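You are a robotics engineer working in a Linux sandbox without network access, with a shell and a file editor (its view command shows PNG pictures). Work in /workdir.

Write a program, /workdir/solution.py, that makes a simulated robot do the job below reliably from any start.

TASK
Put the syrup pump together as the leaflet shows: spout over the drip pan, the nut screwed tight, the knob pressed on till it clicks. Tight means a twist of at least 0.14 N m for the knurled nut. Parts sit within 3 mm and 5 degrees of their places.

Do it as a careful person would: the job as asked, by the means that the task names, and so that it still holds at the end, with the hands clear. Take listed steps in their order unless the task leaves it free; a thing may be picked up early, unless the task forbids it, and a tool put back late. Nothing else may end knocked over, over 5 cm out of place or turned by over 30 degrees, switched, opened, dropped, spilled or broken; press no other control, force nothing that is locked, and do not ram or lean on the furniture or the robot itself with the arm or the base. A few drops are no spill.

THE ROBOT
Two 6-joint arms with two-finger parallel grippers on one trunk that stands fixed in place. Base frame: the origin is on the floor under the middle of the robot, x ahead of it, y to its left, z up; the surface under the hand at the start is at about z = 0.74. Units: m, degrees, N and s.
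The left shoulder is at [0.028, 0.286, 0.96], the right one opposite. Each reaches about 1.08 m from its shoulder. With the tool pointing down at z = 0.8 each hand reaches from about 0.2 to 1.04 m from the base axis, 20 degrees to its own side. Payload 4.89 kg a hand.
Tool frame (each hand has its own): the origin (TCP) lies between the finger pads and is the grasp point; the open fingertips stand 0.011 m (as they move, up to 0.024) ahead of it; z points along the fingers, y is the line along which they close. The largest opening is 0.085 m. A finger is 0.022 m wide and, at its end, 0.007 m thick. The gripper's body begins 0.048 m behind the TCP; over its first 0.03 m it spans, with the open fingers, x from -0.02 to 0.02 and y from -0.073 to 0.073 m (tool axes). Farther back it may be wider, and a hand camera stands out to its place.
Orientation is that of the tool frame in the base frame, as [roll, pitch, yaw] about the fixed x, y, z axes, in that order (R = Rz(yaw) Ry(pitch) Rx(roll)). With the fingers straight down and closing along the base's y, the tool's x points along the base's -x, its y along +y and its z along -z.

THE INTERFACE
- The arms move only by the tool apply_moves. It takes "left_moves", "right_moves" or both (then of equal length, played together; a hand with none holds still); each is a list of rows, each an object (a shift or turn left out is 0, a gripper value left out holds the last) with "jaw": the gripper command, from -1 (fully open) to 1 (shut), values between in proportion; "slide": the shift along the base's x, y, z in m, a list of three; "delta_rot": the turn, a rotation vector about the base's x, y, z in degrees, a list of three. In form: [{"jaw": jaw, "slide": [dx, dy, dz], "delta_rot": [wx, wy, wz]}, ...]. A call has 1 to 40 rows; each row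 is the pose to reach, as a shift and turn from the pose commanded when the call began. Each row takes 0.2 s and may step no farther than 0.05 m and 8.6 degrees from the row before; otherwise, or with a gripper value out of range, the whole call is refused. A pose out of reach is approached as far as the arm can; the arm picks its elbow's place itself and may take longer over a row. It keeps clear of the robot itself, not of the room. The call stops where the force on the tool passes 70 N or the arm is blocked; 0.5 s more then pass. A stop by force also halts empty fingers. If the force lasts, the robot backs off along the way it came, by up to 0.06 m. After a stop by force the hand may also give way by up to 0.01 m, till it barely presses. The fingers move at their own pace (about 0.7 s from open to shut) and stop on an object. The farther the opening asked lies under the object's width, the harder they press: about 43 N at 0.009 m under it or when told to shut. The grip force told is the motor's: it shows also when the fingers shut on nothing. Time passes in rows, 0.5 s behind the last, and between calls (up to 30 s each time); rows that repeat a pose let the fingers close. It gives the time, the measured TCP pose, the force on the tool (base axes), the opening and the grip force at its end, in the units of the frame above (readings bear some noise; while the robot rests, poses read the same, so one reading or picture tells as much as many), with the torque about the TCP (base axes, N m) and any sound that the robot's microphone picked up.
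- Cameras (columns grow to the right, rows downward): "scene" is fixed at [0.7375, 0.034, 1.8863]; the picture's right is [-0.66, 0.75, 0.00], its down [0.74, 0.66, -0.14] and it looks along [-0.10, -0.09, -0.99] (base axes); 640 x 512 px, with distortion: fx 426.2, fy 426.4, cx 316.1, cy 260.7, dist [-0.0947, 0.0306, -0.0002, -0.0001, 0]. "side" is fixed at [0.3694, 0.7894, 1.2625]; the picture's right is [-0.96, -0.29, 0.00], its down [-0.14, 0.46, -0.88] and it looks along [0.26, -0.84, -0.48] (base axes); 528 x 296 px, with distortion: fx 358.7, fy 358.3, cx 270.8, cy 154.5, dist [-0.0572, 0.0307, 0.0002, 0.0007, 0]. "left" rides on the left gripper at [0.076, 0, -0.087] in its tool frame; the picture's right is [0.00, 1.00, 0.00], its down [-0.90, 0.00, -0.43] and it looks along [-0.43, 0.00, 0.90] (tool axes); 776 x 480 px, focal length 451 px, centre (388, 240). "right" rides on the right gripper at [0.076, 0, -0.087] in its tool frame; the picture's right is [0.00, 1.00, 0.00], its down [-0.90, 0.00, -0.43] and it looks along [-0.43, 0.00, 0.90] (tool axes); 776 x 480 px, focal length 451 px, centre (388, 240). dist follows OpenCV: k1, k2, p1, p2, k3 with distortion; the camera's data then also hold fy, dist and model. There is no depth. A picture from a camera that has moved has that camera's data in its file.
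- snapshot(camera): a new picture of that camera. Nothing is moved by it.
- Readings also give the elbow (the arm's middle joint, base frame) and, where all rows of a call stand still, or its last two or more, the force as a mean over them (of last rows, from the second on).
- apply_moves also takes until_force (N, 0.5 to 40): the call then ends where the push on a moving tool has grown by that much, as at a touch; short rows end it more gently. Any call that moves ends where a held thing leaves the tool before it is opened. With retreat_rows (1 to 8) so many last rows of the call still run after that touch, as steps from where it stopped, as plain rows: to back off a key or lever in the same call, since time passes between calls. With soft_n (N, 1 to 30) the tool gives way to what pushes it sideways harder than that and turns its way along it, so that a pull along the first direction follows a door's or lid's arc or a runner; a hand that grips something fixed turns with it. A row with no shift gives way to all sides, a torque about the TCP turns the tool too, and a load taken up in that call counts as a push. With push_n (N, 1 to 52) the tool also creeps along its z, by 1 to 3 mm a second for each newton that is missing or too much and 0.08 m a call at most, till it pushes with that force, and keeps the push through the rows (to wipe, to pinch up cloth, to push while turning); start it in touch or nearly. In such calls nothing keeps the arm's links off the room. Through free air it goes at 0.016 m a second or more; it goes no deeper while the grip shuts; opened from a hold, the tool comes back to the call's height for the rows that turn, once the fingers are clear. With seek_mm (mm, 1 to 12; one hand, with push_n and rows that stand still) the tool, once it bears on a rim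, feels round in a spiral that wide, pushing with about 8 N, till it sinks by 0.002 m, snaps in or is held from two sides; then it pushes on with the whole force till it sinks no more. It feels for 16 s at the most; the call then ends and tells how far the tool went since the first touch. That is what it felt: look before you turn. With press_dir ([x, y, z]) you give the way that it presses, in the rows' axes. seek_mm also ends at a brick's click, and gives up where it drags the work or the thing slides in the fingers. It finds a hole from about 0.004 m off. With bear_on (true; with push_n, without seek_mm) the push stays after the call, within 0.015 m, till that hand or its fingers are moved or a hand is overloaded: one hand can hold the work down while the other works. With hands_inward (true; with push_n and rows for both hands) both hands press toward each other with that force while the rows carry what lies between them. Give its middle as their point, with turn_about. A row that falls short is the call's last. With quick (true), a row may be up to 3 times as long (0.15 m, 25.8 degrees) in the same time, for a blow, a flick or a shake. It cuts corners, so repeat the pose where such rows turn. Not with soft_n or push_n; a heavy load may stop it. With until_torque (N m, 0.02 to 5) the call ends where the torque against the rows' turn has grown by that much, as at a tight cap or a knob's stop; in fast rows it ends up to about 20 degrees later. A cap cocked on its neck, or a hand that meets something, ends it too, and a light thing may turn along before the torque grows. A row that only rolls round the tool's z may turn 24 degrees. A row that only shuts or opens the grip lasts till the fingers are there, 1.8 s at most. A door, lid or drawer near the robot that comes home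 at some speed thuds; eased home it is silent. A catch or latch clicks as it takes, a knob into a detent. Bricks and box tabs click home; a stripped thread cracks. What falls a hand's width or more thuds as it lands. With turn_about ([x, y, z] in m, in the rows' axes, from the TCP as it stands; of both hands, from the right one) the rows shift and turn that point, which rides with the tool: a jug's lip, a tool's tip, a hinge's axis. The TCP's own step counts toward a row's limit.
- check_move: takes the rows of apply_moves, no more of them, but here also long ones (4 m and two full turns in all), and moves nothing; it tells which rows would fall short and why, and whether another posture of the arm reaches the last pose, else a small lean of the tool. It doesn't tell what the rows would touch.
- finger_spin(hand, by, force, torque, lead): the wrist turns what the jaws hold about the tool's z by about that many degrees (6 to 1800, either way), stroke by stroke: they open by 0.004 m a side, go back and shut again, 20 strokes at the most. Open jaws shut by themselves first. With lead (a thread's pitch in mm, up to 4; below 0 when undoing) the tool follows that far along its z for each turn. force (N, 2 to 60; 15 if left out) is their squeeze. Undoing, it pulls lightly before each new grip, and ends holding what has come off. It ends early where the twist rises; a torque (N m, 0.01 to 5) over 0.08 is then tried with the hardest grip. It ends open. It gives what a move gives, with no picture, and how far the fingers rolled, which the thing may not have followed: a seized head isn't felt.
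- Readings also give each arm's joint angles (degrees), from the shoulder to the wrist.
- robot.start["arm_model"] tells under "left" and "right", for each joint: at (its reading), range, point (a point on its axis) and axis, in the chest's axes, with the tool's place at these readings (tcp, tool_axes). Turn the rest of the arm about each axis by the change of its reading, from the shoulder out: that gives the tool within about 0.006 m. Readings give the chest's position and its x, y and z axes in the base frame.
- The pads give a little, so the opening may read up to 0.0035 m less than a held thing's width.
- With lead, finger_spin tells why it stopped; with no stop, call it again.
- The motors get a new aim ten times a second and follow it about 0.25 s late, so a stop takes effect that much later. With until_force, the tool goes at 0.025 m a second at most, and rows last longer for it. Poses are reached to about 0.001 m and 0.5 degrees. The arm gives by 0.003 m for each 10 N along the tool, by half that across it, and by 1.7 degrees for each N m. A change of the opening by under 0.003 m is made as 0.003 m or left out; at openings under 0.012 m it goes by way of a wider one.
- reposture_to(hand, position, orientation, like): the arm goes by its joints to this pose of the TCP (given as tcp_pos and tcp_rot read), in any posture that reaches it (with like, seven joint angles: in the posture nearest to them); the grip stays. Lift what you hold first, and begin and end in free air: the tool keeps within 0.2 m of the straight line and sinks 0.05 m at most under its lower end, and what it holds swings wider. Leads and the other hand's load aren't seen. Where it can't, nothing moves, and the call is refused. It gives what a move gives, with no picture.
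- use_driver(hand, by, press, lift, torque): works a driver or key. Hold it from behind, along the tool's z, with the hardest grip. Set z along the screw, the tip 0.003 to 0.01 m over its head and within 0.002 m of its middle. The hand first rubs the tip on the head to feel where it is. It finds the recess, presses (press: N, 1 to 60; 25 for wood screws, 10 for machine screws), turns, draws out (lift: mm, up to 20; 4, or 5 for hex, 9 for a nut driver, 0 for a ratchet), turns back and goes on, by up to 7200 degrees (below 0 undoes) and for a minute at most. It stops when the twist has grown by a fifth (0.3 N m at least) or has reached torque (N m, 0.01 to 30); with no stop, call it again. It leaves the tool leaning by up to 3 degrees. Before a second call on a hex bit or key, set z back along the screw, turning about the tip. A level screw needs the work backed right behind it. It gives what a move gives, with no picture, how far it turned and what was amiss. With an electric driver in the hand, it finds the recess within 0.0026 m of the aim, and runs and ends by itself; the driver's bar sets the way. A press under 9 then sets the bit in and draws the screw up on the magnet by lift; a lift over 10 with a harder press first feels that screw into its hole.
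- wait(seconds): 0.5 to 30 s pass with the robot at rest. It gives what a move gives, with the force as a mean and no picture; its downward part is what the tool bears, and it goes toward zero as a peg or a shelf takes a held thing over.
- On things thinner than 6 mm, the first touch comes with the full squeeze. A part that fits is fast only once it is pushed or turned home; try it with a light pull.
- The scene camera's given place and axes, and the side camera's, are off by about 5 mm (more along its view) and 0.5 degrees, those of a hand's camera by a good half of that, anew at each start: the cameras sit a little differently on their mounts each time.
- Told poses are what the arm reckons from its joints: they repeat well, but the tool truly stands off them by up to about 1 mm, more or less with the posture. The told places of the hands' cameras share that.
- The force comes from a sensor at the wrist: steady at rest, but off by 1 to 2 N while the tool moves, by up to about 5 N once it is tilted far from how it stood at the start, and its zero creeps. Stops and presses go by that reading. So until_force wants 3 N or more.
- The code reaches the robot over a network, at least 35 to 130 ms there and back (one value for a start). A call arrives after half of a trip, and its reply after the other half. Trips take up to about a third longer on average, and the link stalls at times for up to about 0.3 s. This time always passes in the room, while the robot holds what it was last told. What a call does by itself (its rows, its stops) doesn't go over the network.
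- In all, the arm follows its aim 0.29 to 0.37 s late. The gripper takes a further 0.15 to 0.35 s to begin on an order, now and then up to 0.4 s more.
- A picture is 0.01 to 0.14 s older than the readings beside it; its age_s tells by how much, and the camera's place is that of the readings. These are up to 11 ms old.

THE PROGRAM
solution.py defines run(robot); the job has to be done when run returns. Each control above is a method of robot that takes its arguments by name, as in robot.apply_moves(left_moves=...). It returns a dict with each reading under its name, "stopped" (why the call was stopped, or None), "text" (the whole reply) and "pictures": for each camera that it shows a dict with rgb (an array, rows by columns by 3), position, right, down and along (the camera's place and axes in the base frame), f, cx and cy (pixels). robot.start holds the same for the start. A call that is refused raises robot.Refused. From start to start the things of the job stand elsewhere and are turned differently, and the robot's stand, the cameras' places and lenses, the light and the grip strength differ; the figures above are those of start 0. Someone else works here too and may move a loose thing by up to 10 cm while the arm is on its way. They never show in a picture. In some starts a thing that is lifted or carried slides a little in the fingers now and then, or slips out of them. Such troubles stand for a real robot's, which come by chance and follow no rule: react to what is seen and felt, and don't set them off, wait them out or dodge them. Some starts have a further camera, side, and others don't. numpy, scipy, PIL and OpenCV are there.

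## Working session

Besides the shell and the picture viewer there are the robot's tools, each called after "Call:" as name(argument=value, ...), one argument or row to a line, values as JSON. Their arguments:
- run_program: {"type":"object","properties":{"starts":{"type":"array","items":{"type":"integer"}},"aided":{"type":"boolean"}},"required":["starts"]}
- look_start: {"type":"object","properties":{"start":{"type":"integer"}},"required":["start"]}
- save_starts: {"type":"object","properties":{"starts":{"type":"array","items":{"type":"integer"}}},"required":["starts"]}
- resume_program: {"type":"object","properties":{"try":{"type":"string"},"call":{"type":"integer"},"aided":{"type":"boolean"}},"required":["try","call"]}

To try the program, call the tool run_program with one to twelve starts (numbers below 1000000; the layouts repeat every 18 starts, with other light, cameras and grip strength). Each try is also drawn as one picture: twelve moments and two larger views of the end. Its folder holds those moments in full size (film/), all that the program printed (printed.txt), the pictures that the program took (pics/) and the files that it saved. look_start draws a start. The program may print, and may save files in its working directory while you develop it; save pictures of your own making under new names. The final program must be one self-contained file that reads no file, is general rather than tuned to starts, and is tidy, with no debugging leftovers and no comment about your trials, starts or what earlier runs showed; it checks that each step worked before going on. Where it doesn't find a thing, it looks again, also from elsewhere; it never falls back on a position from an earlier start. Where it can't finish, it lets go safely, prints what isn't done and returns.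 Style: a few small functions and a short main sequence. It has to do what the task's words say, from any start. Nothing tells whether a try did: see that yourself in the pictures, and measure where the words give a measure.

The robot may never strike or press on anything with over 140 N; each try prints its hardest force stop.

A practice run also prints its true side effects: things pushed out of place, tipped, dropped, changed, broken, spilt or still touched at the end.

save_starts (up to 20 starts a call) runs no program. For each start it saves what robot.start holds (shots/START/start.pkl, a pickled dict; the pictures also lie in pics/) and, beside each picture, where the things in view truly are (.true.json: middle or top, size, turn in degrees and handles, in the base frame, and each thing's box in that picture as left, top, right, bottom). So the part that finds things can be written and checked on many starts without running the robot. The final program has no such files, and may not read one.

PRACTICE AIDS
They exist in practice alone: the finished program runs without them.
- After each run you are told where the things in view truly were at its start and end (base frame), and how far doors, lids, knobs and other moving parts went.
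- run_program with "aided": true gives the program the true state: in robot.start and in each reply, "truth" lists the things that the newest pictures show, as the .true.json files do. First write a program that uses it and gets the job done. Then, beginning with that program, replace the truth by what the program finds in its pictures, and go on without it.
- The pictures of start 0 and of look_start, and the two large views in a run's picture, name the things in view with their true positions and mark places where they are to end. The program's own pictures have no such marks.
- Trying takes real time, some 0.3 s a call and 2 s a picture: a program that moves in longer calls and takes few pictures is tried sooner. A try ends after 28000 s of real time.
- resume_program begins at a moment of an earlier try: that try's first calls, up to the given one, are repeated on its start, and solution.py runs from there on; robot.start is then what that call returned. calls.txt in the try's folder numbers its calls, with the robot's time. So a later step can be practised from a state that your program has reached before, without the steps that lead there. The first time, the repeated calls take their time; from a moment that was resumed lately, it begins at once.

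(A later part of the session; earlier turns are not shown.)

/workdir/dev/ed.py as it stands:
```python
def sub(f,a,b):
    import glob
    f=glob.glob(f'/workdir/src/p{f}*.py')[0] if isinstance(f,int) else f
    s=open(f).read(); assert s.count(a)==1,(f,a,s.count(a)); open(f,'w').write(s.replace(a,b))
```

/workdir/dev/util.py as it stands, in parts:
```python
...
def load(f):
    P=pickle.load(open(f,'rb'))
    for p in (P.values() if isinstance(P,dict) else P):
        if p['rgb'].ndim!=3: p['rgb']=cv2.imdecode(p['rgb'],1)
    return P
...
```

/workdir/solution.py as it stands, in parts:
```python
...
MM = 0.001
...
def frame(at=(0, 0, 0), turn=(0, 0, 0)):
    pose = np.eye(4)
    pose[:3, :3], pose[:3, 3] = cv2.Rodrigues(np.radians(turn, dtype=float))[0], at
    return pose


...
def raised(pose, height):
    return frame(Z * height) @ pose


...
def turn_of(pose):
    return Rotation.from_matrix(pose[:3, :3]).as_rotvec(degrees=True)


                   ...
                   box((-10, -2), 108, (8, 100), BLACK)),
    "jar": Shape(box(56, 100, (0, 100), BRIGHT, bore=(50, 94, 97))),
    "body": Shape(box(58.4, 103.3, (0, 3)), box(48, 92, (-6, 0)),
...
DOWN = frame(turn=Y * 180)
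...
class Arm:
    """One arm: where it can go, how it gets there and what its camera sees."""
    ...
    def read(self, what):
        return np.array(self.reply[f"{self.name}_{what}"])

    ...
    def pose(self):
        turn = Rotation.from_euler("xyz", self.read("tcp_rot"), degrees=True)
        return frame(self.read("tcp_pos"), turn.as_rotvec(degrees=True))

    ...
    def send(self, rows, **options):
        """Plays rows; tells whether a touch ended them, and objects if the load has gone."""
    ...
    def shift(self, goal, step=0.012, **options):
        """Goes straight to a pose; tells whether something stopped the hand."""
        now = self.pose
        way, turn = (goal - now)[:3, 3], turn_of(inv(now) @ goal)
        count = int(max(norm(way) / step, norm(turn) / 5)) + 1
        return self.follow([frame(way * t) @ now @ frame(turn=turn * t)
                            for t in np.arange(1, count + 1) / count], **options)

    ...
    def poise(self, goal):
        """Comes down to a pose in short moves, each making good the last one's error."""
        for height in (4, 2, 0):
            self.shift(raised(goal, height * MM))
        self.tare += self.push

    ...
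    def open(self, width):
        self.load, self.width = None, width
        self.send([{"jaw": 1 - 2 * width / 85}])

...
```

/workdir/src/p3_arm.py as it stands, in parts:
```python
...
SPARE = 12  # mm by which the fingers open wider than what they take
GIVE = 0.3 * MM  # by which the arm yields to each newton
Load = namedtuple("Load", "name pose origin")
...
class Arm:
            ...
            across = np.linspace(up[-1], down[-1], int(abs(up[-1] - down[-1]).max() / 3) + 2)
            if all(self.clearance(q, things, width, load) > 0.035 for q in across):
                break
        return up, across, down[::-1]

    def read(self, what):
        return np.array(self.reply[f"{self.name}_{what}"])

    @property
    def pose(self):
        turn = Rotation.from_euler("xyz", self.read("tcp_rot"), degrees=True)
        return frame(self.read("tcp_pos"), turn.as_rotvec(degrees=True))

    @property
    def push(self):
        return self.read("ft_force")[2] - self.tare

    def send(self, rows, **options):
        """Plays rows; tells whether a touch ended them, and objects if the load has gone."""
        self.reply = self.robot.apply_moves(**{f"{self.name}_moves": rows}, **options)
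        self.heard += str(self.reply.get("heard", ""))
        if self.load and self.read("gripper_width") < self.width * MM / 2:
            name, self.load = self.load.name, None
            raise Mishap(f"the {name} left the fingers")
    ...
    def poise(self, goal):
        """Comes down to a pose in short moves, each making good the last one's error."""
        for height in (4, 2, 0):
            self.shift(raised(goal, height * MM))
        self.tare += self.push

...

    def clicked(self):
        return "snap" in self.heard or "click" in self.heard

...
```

```bash
cd /workdir && exec 2>&1; python3 - <<'E'
exec(open('/workdir/dev/ed.py').read())
sub(1,'bore=(50, 94, 97)','bore=(50.6, 94.6, 97.3)')
E
sed -n 36,46p runs/017_start36/calls.txt | cut -c1-150; cat dev/x.py; cat > /tmp/exp1.py <<'E'

np.set_printoptions(suppress=True,precision=2)
def mount_error(*a): return np.eye(4)
class View:
    def __init__(s,*a): pass
def run(robot):
    robot.start['pictures']={'right':None}
    a=Arm(robot,'right'); a.reply=robot.wait(seconds=.5); print(a.pose)
    base=frame((0.6200,-0.0198,0.921))@frame(turn=Z*round(turn_of(a.pose@inv(DOWN))[2]/90)*90)@DOWN
    def tr():
        t={x['name']:x for x in a.reply.get('truth') or []}.get('syrup jar'); return (t['centre'],t['yaw'],t['tilt']) if t else ''
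    def st(): d=a.pose@inv(base); return f"{(a.pose-base)[:3,3]*1000} r{turn_of(d)}"
    def go(dx,dy,dw): 
        g=frame((dx*MM,dy*MM,0))@base@frame(turn=-Z*dw); a.shift(raised(a.pose,base[2,3]+.007-a.pose[2,3])); a.poise(raised(g,.003)); return g
    for o in [(0,0,0),(1.2,0,0),(-1.2,0,0),(2,0,0),(-2,0,0),(3,0,0),(0,1.2,0),(0,-1.2,0),(0,2,0),(0,-2,0),(0,3,0),(0,0,.8),(0,0,-1.5),(0,0,2.5),(2,2,0),(-2,2,0)]:
        go(*o); F0,M0=a.read('ft_force'),a.read('moment'); s0=st()
        for _ in range(9):
            a.send([{"slide":[0,0,-1.5*MM]}])
            if a.push>4 or a.pose[2,3]<base[2,3]-.006: break
        F,M=a.read('ft_force')-F0,a.read('moment')-M0
        print(o,s0,'->',st(),'F',F,'M',M,tr()[-1])
E
cat src/p[1-3]*.py /tmp/exp1.py > solution.py
```

```text
36 98.3 s apply_moves
37 99.3 s wait
38 99.3 s snapshot
39 103.2 s apply_moves
40 104.2 s wait
41 104.3 s snapshot
42 105.9 s apply_moves
43 106.8 s apply_moves
44 107.7 s apply_moves
45 112.3 s apply_moves
46 116.4 s apply_moves


def run(robot):
    a=Arm(robot,'left'); T0=a.pose
    def show(t):
        tr={x['name']:x for x in a.reply.get('truth') or []}
        n=tr.get('knurled nut',{}); b=tr.get('pump body',{})
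        print(t,a.reply['clock'],a.read('tcp_rot')[2],a.read('moment')[2],a.read('gripper_width'),a.read('finger_force'),n.get('yaw'),b.get('yaw'),a.reply['stopped'],a.reply.get('heard'))
    a.open(50); a.send([{'jaw':1}]); show('shut')
    for i in range(12):
        a.follow([a.pose@frame(turn=Z*1.5)]); show('step')
    T0=a.pose
    a.follow([T0@frame(turn=Z*t) for t in range(8,65,8)]); show('run')
    a.open(55); print(robot.wait(seconds=1)['text'])
```

Call:
resume_program(
  try="017_start36",
  call=40,
  aided=true,
)

```text
start 36: the program ran to its end; ended at 248 s after 161 calls; force stops 0; side effects: sy jar is still touched; picture: runs/018_start36/film.png
truly, at the start (base frame, m): syrup jar middle [0.633, 0.136, 0.79], turned -14.0 degrees; pump body middle [0.712, -0.427, 0.766], turned -15.0 degrees; plunger middle [0.647, -0.256, 0.805], turned -69.0 degrees; knurled nut middle [0.515, 0.292, 0.749], turned 163.0 degrees; pump knob middle [0.411, -0.365, 0.754], turned -57.0 degrees; pump stand middle [0.63, -0.211, 0.79], turned -69.0 degrees
truly, at the end (base frame, m): syrup jar middle [0.619, -0.019, 0.878], turned 90.0 degrees; pump body middle [0.712, -0.427, 0.766], turned -15.0 degrees; plunger middle [0.647, -0.256, 0.805], turned -69.0 degrees; knurled nut middle [0.515, 0.292, 0.749], turned 163.0 degrees; pump knob middle [0.411, -0.365, 0.754], turned -57.0 degrees; pump stand middle [0.63, -0.211, 0.79], turned -69.0 degrees; leaflet middle [0.955, 0.123, 0.873], turned -96.0 degrees
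[[-1.   -0.    0.    0.62]
 [-0.    1.    0.01 -0.02]
 [-0.    0.01 -1.    0.95]
 [ 0.    0.    0.    1.  ]]
(0, 0, 0) [ 0.3 -0.5  3.3] r[0.  0.1 0. ] -> [ 0.3  0.1 -7.1] r[-0.1  0.1  0. ] F [ 0.2 -1.  -0.5] M [0.03 0.   0.02] 1
(1.2, 0, 0) [0.8 0.3 3.5] r[ 0.1  0.3 -0. ] -> [ 0.9 -0.3 -7.3] r[ 0.1  0.2 -0. ] F [-0.2  0.   0.7] M [ 0.   -0.06  0.01] 1
(-1.2, 0, 0) [-0.6  0.2  3.4] r[-0.2  0.  -0.1] -> [-1.1  0.6 -7. ] r[-0.2 -0.3 -0. ] F [ 2.4 -0.4  0.8] M [ 0.06 -0.09 -0.08] 1
(2, 0, 0) [ 1.3 -0.3  3. ] r[ 0.1  0.3 -0. ] -> [ 1.1  0.2 -7.5] r[ 0.1  0.1 -0. ] F [0.1 0.3 0.1] M [ 0.06 -0.13 -0.05] 1
(-2, 0, 0) [-0.1  0.1  7.1] r[ 0.4 -0.4  0.2] -> [ 0.3 -0.4  6.7] r[ 0.6 -0.1  0.2] F [ 0.9 -0.3  5.8] M [ 0.21  0.32 -0.03] 1
(3, 0, 0) [1.4 0.  1.4] r[-0.1  0.2  0.3] -> [ 1.6 -0.1 -6.9] r[-0.2  0.5  0.2] F [-0.4 -1.   1.6] M [-0.01  0.16  0.04] 2
(0, 1.2, 0) [0.4 1.2 2.8] r[-0.1 -0.3 -0. ] -> [ 0.3  0.8 -6.1] r[-0.  -0.3 -0. ] F [0.7 0.4 0.1] M [-0.04 -0.01  0.12] 1
(0, -1.2, 0) [-0.1 -1.2  1. ] r[ 0.2 -0.5  0. ] -> [ 0.2 -1.2 -7.5] r[ 0.2 -0.3  0. ] F [-1.5 -0.2 -0.1] M [ 0.04  0.11 -0.01] 1
(0, 2, 0) [0.  1.7 0.5] r[-0.4 -0.3 -0. ] -> [-0.2  1.5 -6.8] r[-0.4 -0.4 -0. ] F [0.9 0.4 0.7] M [ 0.02 -0.1   0.  ] 1
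(0, -2, 0) [ 0.2 -1.3  3.6] r[ 0.3 -0.  -0. ] -> [ 0.  -1.5 -6.4] r[ 0.4 -0.1  0. ] F [1.1 1.8 1.2] M [ 0.07 -0.04  0.02] 1
(0, 3, 0) [-0.1  1.7  3.3] r[-0.5 -0.1 -0. ] -> [ 0.3  1.6 -6.6] r[-0.5 -0.   0. ] F [-0.8 -1.2  0.9] M [-0.05  0.03 -0.01] 1
(0, 0, 0.8) [-0.3  0.1  3.9] r[ 0.3 -0.4  0.9] -> [-0.2  0.  -6.5] r[ 0.3 -0.4  0.9] F [-0.5 -0.9  2.1] M [-0.01  0.07 -0.16] 0
(0, 0, -1.5) [0.4 0.1 2.1] r[ 0.2 -0.1 -0.9] -> [ 0.   0.3 -6.7] r[ 0.1 -0.3 -0.9] F [ 0.  -1.5  2.2] M [-0.06  0.01  0.32] 1
(0, 0, 2.5) [1.4 0.3 7.6] r[-0.4   0.09  2.2 ] -> [ 0.8  0.1 -6.3] r[ 0.11 -0.9   1.1 ] F [ -0.7  -0.7 -11.5] M [ 0.34 -0.68 -0.56] 1
(2, 2, 0) [2.5 1.6 2.7] r[-0.2 -0.1  0.4] -> [ 2.3  1.4 -6.3] r[-0.2 -0.3  0.3] F [ 0.5 -0.9  1.6] M [-0.03 -0.07 -0.01] 2
(-2, 2, 0) [-1.2  1.7  8. ] r[-0.2  0.2 -0.4] -> [0.2 1.1 6.7] r[ 0.2  0.1 -0. ] F [2.5 0.  5.5] M [0.07 0.05 0.24] 3
```

```bash
cd /workdir && sed -i 's/0.6200,-0.0198,0.921/0.6200,-0.0198,0.931/' /tmp/exp1.py && cat src/p[1-3]*.py /tmp/exp1.py > solution.py
```

```text
(no output)
```

Call:
resume_program(
  try="017_start36",
  call=40,
  aided=true,
)

```text
start 36: the program ran to its end; ended at 241 s after 154 calls; force stops 0; side effects: sy jar is still touched; sy jar does not stay where it was left; picture: runs/019_start36/film.png
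truly, at the start (base frame, m): syrup jar middle [0.633, 0.136, 0.79], turned -14.0 degrees; pump body middle [0.712, -0.427, 0.766], turned -15.0 degrees; plunger middle [0.647, -0.256, 0.805], turned -69.0 degrees; knurled nut middle [0.515, 0.292, 0.749], turned 163.0 degrees; pump knob middle [0.411, -0.365, 0.754], turned -57.0 degrees; pump stand middle [0.63, -0.211, 0.79], turned -69.0 degrees
truly, at the end (base frame, m): syrup jar middle [0.619, -0.019, 0.879], turned 90.0 degrees; pump body middle [0.712, -0.427, 0.766], turned -15.0 degrees; knurled nut middle [0.515, 0.292, 0.749], turned 163.0 degrees; pump knob middle [0.411, -0.365, 0.754], turned -57.0 degrees; pump stand middle [0.63, -0.211, 0.79], turned -69.0 degrees; leaflet middle [0.955, 0.123, 0.873], turned -96.0 degrees
[[-1.   -0.    0.    0.62]
 [-0.    1.    0.01 -0.02]
 [-0.    0.01 -1.    0.95]
 [ 0.    0.    0.    1.  ]]
(0, 0, 0) [0.2 0.1 3.3] r[0.4 0.  0. ] -> [ 0.3  0.3 -6.9] r[0.4 0.  0. ] F [ 0.1 -0.5  0.1] M [0.08 0.05 0.  ] 0
(1.2, 0, 0) [1.1 0.1 2.7] r[-0.1  0.1  0. ] -> [ 0.6 -0.1 -2.1] r[ 0.  -0.1  0.2] F [-4.  -0.7  5.2] M [0.13 0.14 0.09] 1
(-1.2, 0, 0) [-1.3 -0.1  2.5] r[ 0.4 -0.  -0.4] -> [-1.2  0.1 -6.6] r[ 0.4 -0.  -0.4] F [0.3 0.  0. ] M [-0.01  0.04  0.  ] 0
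(2, 0, 0) [1.8 0.  3.1] r[-0.   0.2  0.1] -> [ 0.7  1.1 -2.1] r[0.1 0.1 0.2] F [-2.8 -0.8  5. ] M [0.13 0.07 0.05] 0
(-2, 0, 0) [-1.6  0.8  2.8] r[-0.2 -0.3  0.1] -> [-1.2  0.5 -7.6] r[-0.2 -0.3  0.1] F [ 0.  -0.1 -0.1] M [0.01 0.02 0.01] 1
(3, 0, 0) [3.  0.2 3.7] r[-0.   0.1  0.1] -> [ 3.2  0.  -0.8] r[ 0.3 -0.2 -0.3] F [-1.3 -0.5  5.4] M [ 0.15 -0.05  0.03] 0
(0, 1.2, 0) [0.2 1.9 2.8] r[0.  0.  0.1] -> [ 0.   1.4 -7.6] r[ 0.  -0.1 -0. ] F [-0.8 -0.1  0.3] M [-0.01 -0.05 -0.01] 1
(0, -1.2, 0) [-0.6 -0.8  3.8] r[ 0.  -0.1  0.1] -> [-0.5 -0.4 -6.8] r[ 0.  -0.1 -0. ] F [ 0.2  0.3 -0.2] M [-0.01  0.02  0.  ] 1
(0, 2, 0) [0.2 1.5 3.1] r[-0.  -0.1 -0.5] -> [-0.5  1.4 -7.3] r[-0.3  0.  -0.3] F [ 0.2 -0.9  0.2] M [0.   0.04 0.03] 1
(0, -2, 0) [-0.4 -1.9  2.4] r[-0.2 -0.1  0.1] -> [-0.3 -1.7 -0.9] r[-0.4  0.2  0.1] F [0.7 0.2 5.1] M [-0.09  0.2  -0.01] 1
(0, 3, 0) [-0.2  2.9  3.4] r[ 0.2 -0.2  0.2] -> [-0.2  2.2 -1.5] r[ 0.  -0.1  0.3] F [-0.4 -1.8  4.1] M [-0.1   0.   -0.01] 1
(0, 0, 0.8) [ 0.  -1.   2.6] r[ 0.2 -0.2  0.7] -> [-0.5 -0.2 -7.1] r[ 0.2 -0.2  0.7] F [0.2 0.1 0.1] M [ 0.04  0.13 -0.03] 0
(0, 0, -1.5) [0.1 1.  3. ] r[-0.19  0.4  -1.5 ] -> [-0.1  0.1 -2.4] r[ 0.1  0.3 -1.2] F [ 1.3 -1.4  4.8] M [-0.12  0.    0.14] 0
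(0, 0, 2.5) [-0.6 -0.2  3.3] r[-0.11  0.4   2.6 ] -> [-0.2  0.  -1.1] r[-0.32  0.69  2.6 ] F [0.8 0.8 7.7] M [-0.14  0.17 -0.01] 1
(2, 2, 0) [2.5 2.2 3.2] r[ 0.4  0.3 -0.1] -> [ 2.1  2.1 -1. ] r[ 0.4  0.2 -0. ] F [-2.  -0.9  4.9] M [ 0.05 -0.04  0.01] 0
(-2, 2, 0) [-2.1  2.3  3.6] r[-0.1  0.4  0.4] -> [-1.1  1.3 -2. ] r[-0.1  0.1  0.2] F [ 2.4 -1.2  4.7] M [-0.02 -0.01 -0.06] 1
```

```bash
cd /workdir && python3 - <<'E'
exec(open('/workdir/dev/ed.py').read())
sub(3,'''    @property
    def push(self):
        return self.read("ft_force")[2] - self.tare
''','''    @property
    def held(self):
        return self.pose @ self.load.pose

    @property
    def wrench(self):
        return np.r_[self.read("ft_force"), self.read("moment")] - self.tare
''')
s=open('src/p3_arm.py').read()
a=s.index('        self.tare += self.push'); b=s.index('    def clicked')
s=s[:a]+'''        self.tare += self.wrench

    def press(self, floor, most):
        """Presses down in steps, giving way sideways, to a height, a lasting force or a click."""
        heights = [np.inf] * 4
        while self.pose[2, 3] > floor and not self.clicked() and not heights[-4] < heights[-1] + 0.2 * MM:
            force, twist = self.wrench[:3], self.wrench[5]
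            slide = np.clip((force - Z * most) * GIVE, (-1, -1, -2), 1) * MM
            self.send([{"slide": slide.tolist(), "delta_rot": [0, 0, np.clip(3 * twist, -1, 1)]}])
            if force[2] > 0.7 * most:
                heights.append(self.pose[2, 3])
        self.send([{"slide": [0, 0, max(self.wrench[2] - 2, 0) * GIVE[2] * MM]}])

'''+s[b:]
s=s.replace('GIVE = 0.3 * MM  # by which the arm yields to each newton','GIVE = (0.3, 0.3, 0.45)  # mm by which the arm yields to each newton')
open('src/p3_arm.py','w').write(s)
E
cat > /tmp/exp1.py <<'E'

np.set_printoptions(suppress=True,precision=2)
def mount_error(*a): return np.eye(4)
class View:
    def __init__(s,*a): pass
def run(robot):
    robot.start['pictures']={'right':None}
    a=Arm(robot,'right'); a.reply=robot.wait(seconds=.5)
    if a.read('gripper_width')>.05:
        N='syrup jar'; most=7; base=frame((0.6197,-0.0194,0.931))@DOWN
        O=[(2,0,0),(3,0,0),(-3,0,0),(0,-2,0),(0,3,0),(0,0,-1.5),(0,0,2),(2,2,1),(-2,-2,-1),(4,0,0),(0,-4,0)]
    else:
        N='plunger'; most=20; base=a.pose; base[:3,3]=(.6395,-.019,1.0132)
        O=[(0,0,0),(1.5,0,0),(-1.5,0,0),(0,1.5,0),(0,-1.5,0),(2.5,0,0),(-2.5,0,0),(0,2.5,0),(0,-2.5,0)]
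    def tr():
        t={x['name']:x for x in a.reply.get('truth') or []}.get(N); return (t['centre'],t['yaw'],t['tilt']) if t else ''
    def st(): d=a.pose@inv(base); return f"{(a.pose-base)[:3,3]*1000} r{turn_of(d).round(1)}"
    def go(dx,dy,dw): 
        g=frame((dx*MM,dy*MM,0))@base@frame(turn=-Z*dw); a.shift(raised(a.pose,base[2,3]+.012-a.pose[2,3])); a.poise(raised(g,.003)); return g
    send=a.send; W=[]
    def s2(*x,**k): r=send(*x,**k); W.append(a.wrench); return r
    a.send=s2
    for o in O:
        go(*o); s0=st(); W.clear()
        a.press(base[2,3]-.006,most)
        print(o,s0,'->',st(),len(W),'peak',max(W,key=lambda w:w[2]),tr()[-1])
E
cat src/p[1-3]*.py /tmp/exp1.py > solution.py
```

```text
(no output)
```

Call:
resume_program(
  try="017_start36",
  call=40,
  aided=true,
)

```text
start 36: the program ran to its end; ended at 225 s after 136 calls; force stops 0; side effects: sy jar is still touched; picture: runs/020_start36/film.png
truly, at the start (base frame, m): syrup jar middle [0.633, 0.136, 0.79], turned -14.0 degrees; pump body middle [0.712, -0.427, 0.766], turned -15.0 degrees; plunger middle [0.647, -0.256, 0.805], turned -69.0 degrees; knurled nut middle [0.515, 0.292, 0.749], turned 163.0 degrees; pump knob middle [0.411, -0.365, 0.754], turned -57.0 degrees; pump stand middle [0.63, -0.211, 0.79], turned -69.0 degrees
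truly, at the end (base frame, m): syrup jar middle [0.618, -0.024, 0.88], turned 90.0 degrees; pump body middle [0.712, -0.427, 0.766], turned -15.0 degrees; knurled nut middle [0.515, 0.292, 0.749], turned 163.0 degrees; pump knob middle [0.411, -0.365, 0.754], turned -57.0 degrees; pump stand middle [0.63, -0.211, 0.79], turned -69.0 degrees; leaflet middle [0.955, 0.123, 0.873], turned -96.0 degrees
(2, 0, 0) [ 2.2 -0.2  2.5] r[ 0.4 -0.1  0.1] -> [-0.1 -0.1 -8. ] r[ 0.2 -0.2  0.4] 7 peak [-2.5   0.7   4.5   0.05  0.07 -0.02] 1
(3, 0, 0) [ 2.3 -0.1  3.5] r[ 0.2 -0.4  0. ] -> [ 1.5 -0.9 -1.2] r[ 0.4 -0.6  0. ] 11 peak [-0.4  -0.4   7.6   0.12 -0.26  0.01] 1
(-3, 0, 0) [-2.6  0.9  3. ] r[-0.1  0.3  0. ] -> [-1.   0.3 -6.2] r[-0.  -0.1 -0.5] 7 peak [ 2.2   0.5   4.8   0.17 -0.05 -0.09] 1
(0, -2, 0) [ 0.5 -2.5  3.5] r[-0.  0. -0.] -> [ 1.1 -1.3 -6.5] r[ 0.3  0.2 -0. ] 6 peak [ 1.2   1.9   3.2   0.22  0.12 -0.08] 0
(0, 3, 0) [-0.7  2.8  3.9] r[-0.  0.  0.] -> [ 0.2  2.9 -0.4] r[ 0.1 -0.2  0. ] 9 peak [-0.4  -0.9   9.2   0.2   0.17  0.01] 0
(0, 0, -1.5) [0.3 0.2 2.8] r[-0.1  0.5 -1.8] -> [ 0.6 -0.1 -7.1] r[-0.1  0.2 -0.7] 7 peak [ 0.6  -1.4   6.6   0.09  0.19  0.26] 1
(0, 0, 2) [-0.6  0.2  3.3] r[-0.3 -0.3  1.9] -> [-0.5  0.1 -7.6] r[-0.2 -0.3  0.8] 9 peak [-0.8  -0.7   6.4   0.    0.07 -0.13] 1
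(2, 2, 1) [1.4 2.  3.3] r[0.4 0.  1.4] -> [ 1.   1.7 -0.6] r[ 0.7 -0.5  1.2] 9 peak [-3.1  -0.3   9.5   0.22 -0.13  0.08] 0
(-2, -2, -1) [-1.8 -2.6  3.1] r[ 0.1  0.3 -1.1] -> [-2.4 -1.6 -1.1] r[ 0.4  0.5 -0.8] 10 peak [-2.1   0.2   7.5  -0.1  -0.16 -0.02] 1
(4, 0, 0) [ 3.2 -0.3  2.8] r[-0.4 -0.   0.1] -> [ 1.4 -0.5 -6.7] r[-0.3  0.1  0. ] 7 peak [-4.1  -1.6   6.5  -0.02  0.15  0.02] 1
(0, -4, 0) [-0.3 -4.8  3.2] r[-0.4 -0.   0.1] -> [-2.  -4.4 -0.8] r[-0.4 -0.1 -0. ] 9 peak [-2.5  -0.7   8.3  -0.23 -0.1  -0.08] 1
```

Call:
resume_program(
  try="017_start36",
  call=138,
  aided=true,
)

```text
start 36: the program crashed; ended at 318 s after 12 calls; force stops 0; side effects: sy plunger is still touched; picture: runs/021_start36/film.png
truly, at the start (base frame, m): syrup jar middle [0.633, 0.136, 0.79], turned -14.0 degrees; pump body middle [0.712, -0.427, 0.766], turned -15.0 degrees; plunger middle [0.647, -0.256, 0.805], turned -69.0 degrees; knurled nut middle [0.515, 0.292, 0.749], turned 163.0 degrees; pump knob middle [0.411, -0.365, 0.754], turned -57.0 degrees; pump stand middle [0.63, -0.211, 0.79], turned -69.0 degrees
truly, at the end (base frame, m): syrup jar middle [0.62, -0.02, 0.81], turned 90.0 degrees; pump body middle [0.589, -0.019, 0.841], turned -90.0 degrees; plunger middle [0.64, -0.019, 0.955], turned -48.0 degrees; knurled nut middle [0.515, 0.292, 0.749], turned 163.0 degrees; pump knob middle [0.411, -0.365, 0.754], turned -57.0 degrees; pump stand middle [0.63, -0.211, 0.79], turned -69.0 degrees; leaflet middle [0.955, 0.123, 0.873], turned -96.0 degrees
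Traceback (most recent call last):
  File "solution.py", line 715, in run
    print(o,s0,'->',st(),len(W),'peak',max(W,key=lambda w:w[2]),tr()[-1])
                                                                ~~~~^^^^
IndexError: string index out of range
```

```bash
cd /workdir && python3 - <<'E'
s=open('/tmp/exp1.py').read()
s=s.replace("if t else ''","if t else '-'")
s+='''        if a.pose[2,3]>base[2,3]-.005:
            t=a.reply['clock']; a.send([{"slide": [0, 0, 0]}] * 2, push_n=8, seek_mm=4, press_dir=[0,0,-1])
            print('    seek',st(),round(a.reply['clock']-t),(a.reply['stopped'] or '')[28:70],tr()[-1])
'''
s=s.replace("O=[(2,0,0),(3,0,0),(-3,0,0),(0,-2,0),(0,3,0),(0,0,-1.5),(0,0,2),(2,2,1),(-2,-2,-1),(4,0,0),(0,-4,0)]","O=[(3.5,0,0),(0,3.5,0),(2.5,2.5,1),(-2.5,-2.5,-1),(0,-4,0)]")
open('/tmp/exp1.py','w').write(s)
E
cat src/p[1-3]*.py /tmp/exp1.py > solution.py
```

```text
(no output)
```

Call:
resume_program(
  try="017_start36",
  call=40,
  aided=true,
)

```text
start 36: the program ran to its end; ended at 233 s after 78 calls; force stops 0; side effects: sy jar is still touched; picture: runs/022_start36/film.png
truly, at the start (base frame, m): syrup jar middle [0.633, 0.136, 0.79], turned -14.0 degrees; pump body middle [0.712, -0.427, 0.766], turned -15.0 degrees; plunger middle [0.647, -0.256, 0.805], turned -69.0 degrees; knurled nut middle [0.515, 0.292, 0.749], turned 163.0 degrees; pump knob middle [0.411, -0.365, 0.754], turned -57.0 degrees; pump stand middle [0.63, -0.211, 0.79], turned -69.0 degrees
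truly, at the end (base frame, m): syrup jar middle [0.62, -0.02, 0.81], turned 90.0 degrees; pump body middle [0.712, -0.427, 0.766], turned -15.0 degrees; plunger middle [0.647, -0.256, 0.805], turned -69.0 degrees; knurled nut middle [0.515, 0.292, 0.749], turned 163.0 degrees; pump knob middle [0.411, -0.365, 0.754], turned -57.0 degrees; pump stand middle [0.63, -0.211, 0.79], turned -69.0 degrees; leaflet middle [0.955, 0.123, 0.873], turned -96.0 degrees
(3.5, 0, 0) [ 3.2 -0.5  3.4] r[ 0.4 -0.1  0. ] -> [ 1.8 -1.3 -1.4] r[ 0.6 -0.7  0.4] 13 peak [-1.8  -0.4   8.6  -0.02 -0.22  0.  ] 1
    seek [  2.6  -1.8 -55.6] r[ 0.5  2.8 -0. ] 10  2
(0, 3.5, 0) [0.8 3.6 2.8] r[-0.2  0.3 -0.2] -> [0.6 3.6 0.4] r[ 0.1  0.7 -0.2] 8 peak [ 0.1  -0.6   6.6   0.01  0.29  0.02] 1
    seek [ -2.2   1.4 -53.8] r[-1.7 -1.4 -0.2] 12  2
(2.5, 2.5, 1) [2.1 1.9 3.3] r[0.4 0.  1. ] -> [ 1.2  1.6 -0.7] r[ 0.5 -0.1  0.9] 9 peak [-2.4  -1.8  10.9   0.05 -0.26 -0.03] 1
    seek [  1.1   0.2 -69.4] r[-0.9  0.7 -0.1] 11 ): it sank and bears again, or is held fro 1
(-2.5, -2.5, -1) [-2.2 -3.1  3.6] r[-0.2  0.  -1.2] -> [-3.4 -2.6 -0.2] r[ 0.   0.2 -1.7] 9 peak [-1.6  -0.3  11.6  -0.08  0.51  0.06] 0
    seek [-8.   0.4 -3. ] r[-0.4  0.8 -1.6] 17  3
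(0, -4, 0) [ 0.2 -4.2  3.4] r[0.5 0.1 0.1] -> [ 1.1 -1.8 -3.4] r[0.1 0.6 0.2] 13 peak [ 0.2   0.4   8.3  -0.18  0.42  0.  ] 3
    seek [ -1.   -1.8 -70.7] r[ 0.9 -3.8  0.2] 12 ): it sank and bears again, or is held fro 1
```

Call:
resume_program(
  try="017_start36",
  call=138,
  aided=true,
)

```text
start 36: the program ran to its end; ended at 393 s after 97 calls; force stops 0; side effects: sy plunger is still touched; picture: runs/023_start36/film.png
truly, at the start (base frame, m): syrup jar middle [0.633, 0.136, 0.79], turned -14.0 degrees; pump body middle [0.712, -0.427, 0.766], turned -15.0 degrees; plunger middle [0.647, -0.256, 0.805], turned -69.0 degrees; knurled nut middle [0.515, 0.292, 0.749], turned 163.0 degrees; pump knob middle [0.411, -0.365, 0.754], turned -57.0 degrees; pump stand middle [0.63, -0.211, 0.79], turned -69.0 degrees
truly, at the end (base frame, m): syrup jar middle [0.62, -0.02, 0.81], turned 90.0 degrees; pump body middle [0.588, -0.024, 0.848], turned -89.0 degrees; plunger middle [0.639, -0.021, 0.956], turned -47.0 degrees; knurled nut middle [0.515, 0.292, 0.749], turned 163.0 degrees; pump knob middle [0.411, -0.365, 0.754], turned -57.0 degrees; pump stand middle [0.63, -0.211, 0.79], turned -69.0 degrees; leaflet middle [0.955, 0.123, 0.873], turned -96.0 degrees
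(0, 0, 0) [-0.2  0.8  3. ] r[-0.1 -0.1 -0. ] -> [ 0.5  0.2 -7.2] r[-0.1 -0.2  0. ] 7 peak [ 0.5  -0.4   5.9  -0.08 -0.09  0.01] 0
(1.5, 0, 0) [2.  0.2 3.5] r[-0.1 -0.1 -0. ] -> [ 1.6  0.4 -6.1] r[-0.1 -0.3 -0. ] 8 peak [ 1.   -0.4   9.3  -0.03 -0.14  0.  ] 1
(-1.5, 0, 0) [-1.8 -0.1  3.1] r[-0. -0.  0.] -> [-2.3  0.5 -6.8] r[-0.  -0.1  0.1] 6 peak [ 0.2  -0.2   0.7  -0.01  0.03  0.  ] 0
(0, 1.5, 0) [-0.8  1.5  2.9] r[-0.  -0.4  0.1] -> [-0.3  1.1 -6.4] r[-0.1 -0.2  0. ] 6 peak [ 0.3  -0.9   2.   -0.01  0.07  0.01] 1
(0, -1.5, 0) [ 0.  -1.5  3.7] r[ 0.2  0.1 -0. ] -> [ 0.2 -0.8 -6.7] r[ 0.2  0.1 -0. ] 7 peak [ 0.3   0.4   4.9   0.03 -0.02  0.01] 0
(2.5, 0, 0) [ 2.8 -0.1  2.7] r[ 0.1 -0.  -0. ] -> [ 2.9 -0.6 -7.6] r[-0.6 -0.4  0. ] 8 peak [ 0.   -0.8   9.4  -0.06 -0.01  0.  ] 1
(-2.5, 0, 0) [-1.8 -0.2  3.3] r[ 0.2 -0.2 -0. ] -> [-1.4 -0.4 -6.9] r[ 0.1 -0.2 -0. ] 6 peak [ 0.1   0.    0.3  -0.05  0.04  0.02] 1
(0, 2.5, 0) [0.4 2.8 3. ] r[-0.1  0.3  0. ] -> [ 0.8  2.9 -6.2] r[-0.1  0.3  0. ] 6 peak [ 0.6  -0.1   2.2   0.    0.05 -0.01] 1
(0, -2.5, 0) [-0.4 -3.1  2.6] r[-0.2  0.3  0. ] -> [-0.1 -2.7 -6.3] r[ 0.3  0.2 -0. ] 6 peak [0.4  0.3  3.1  0.04 0.1  0.  ] 0
```

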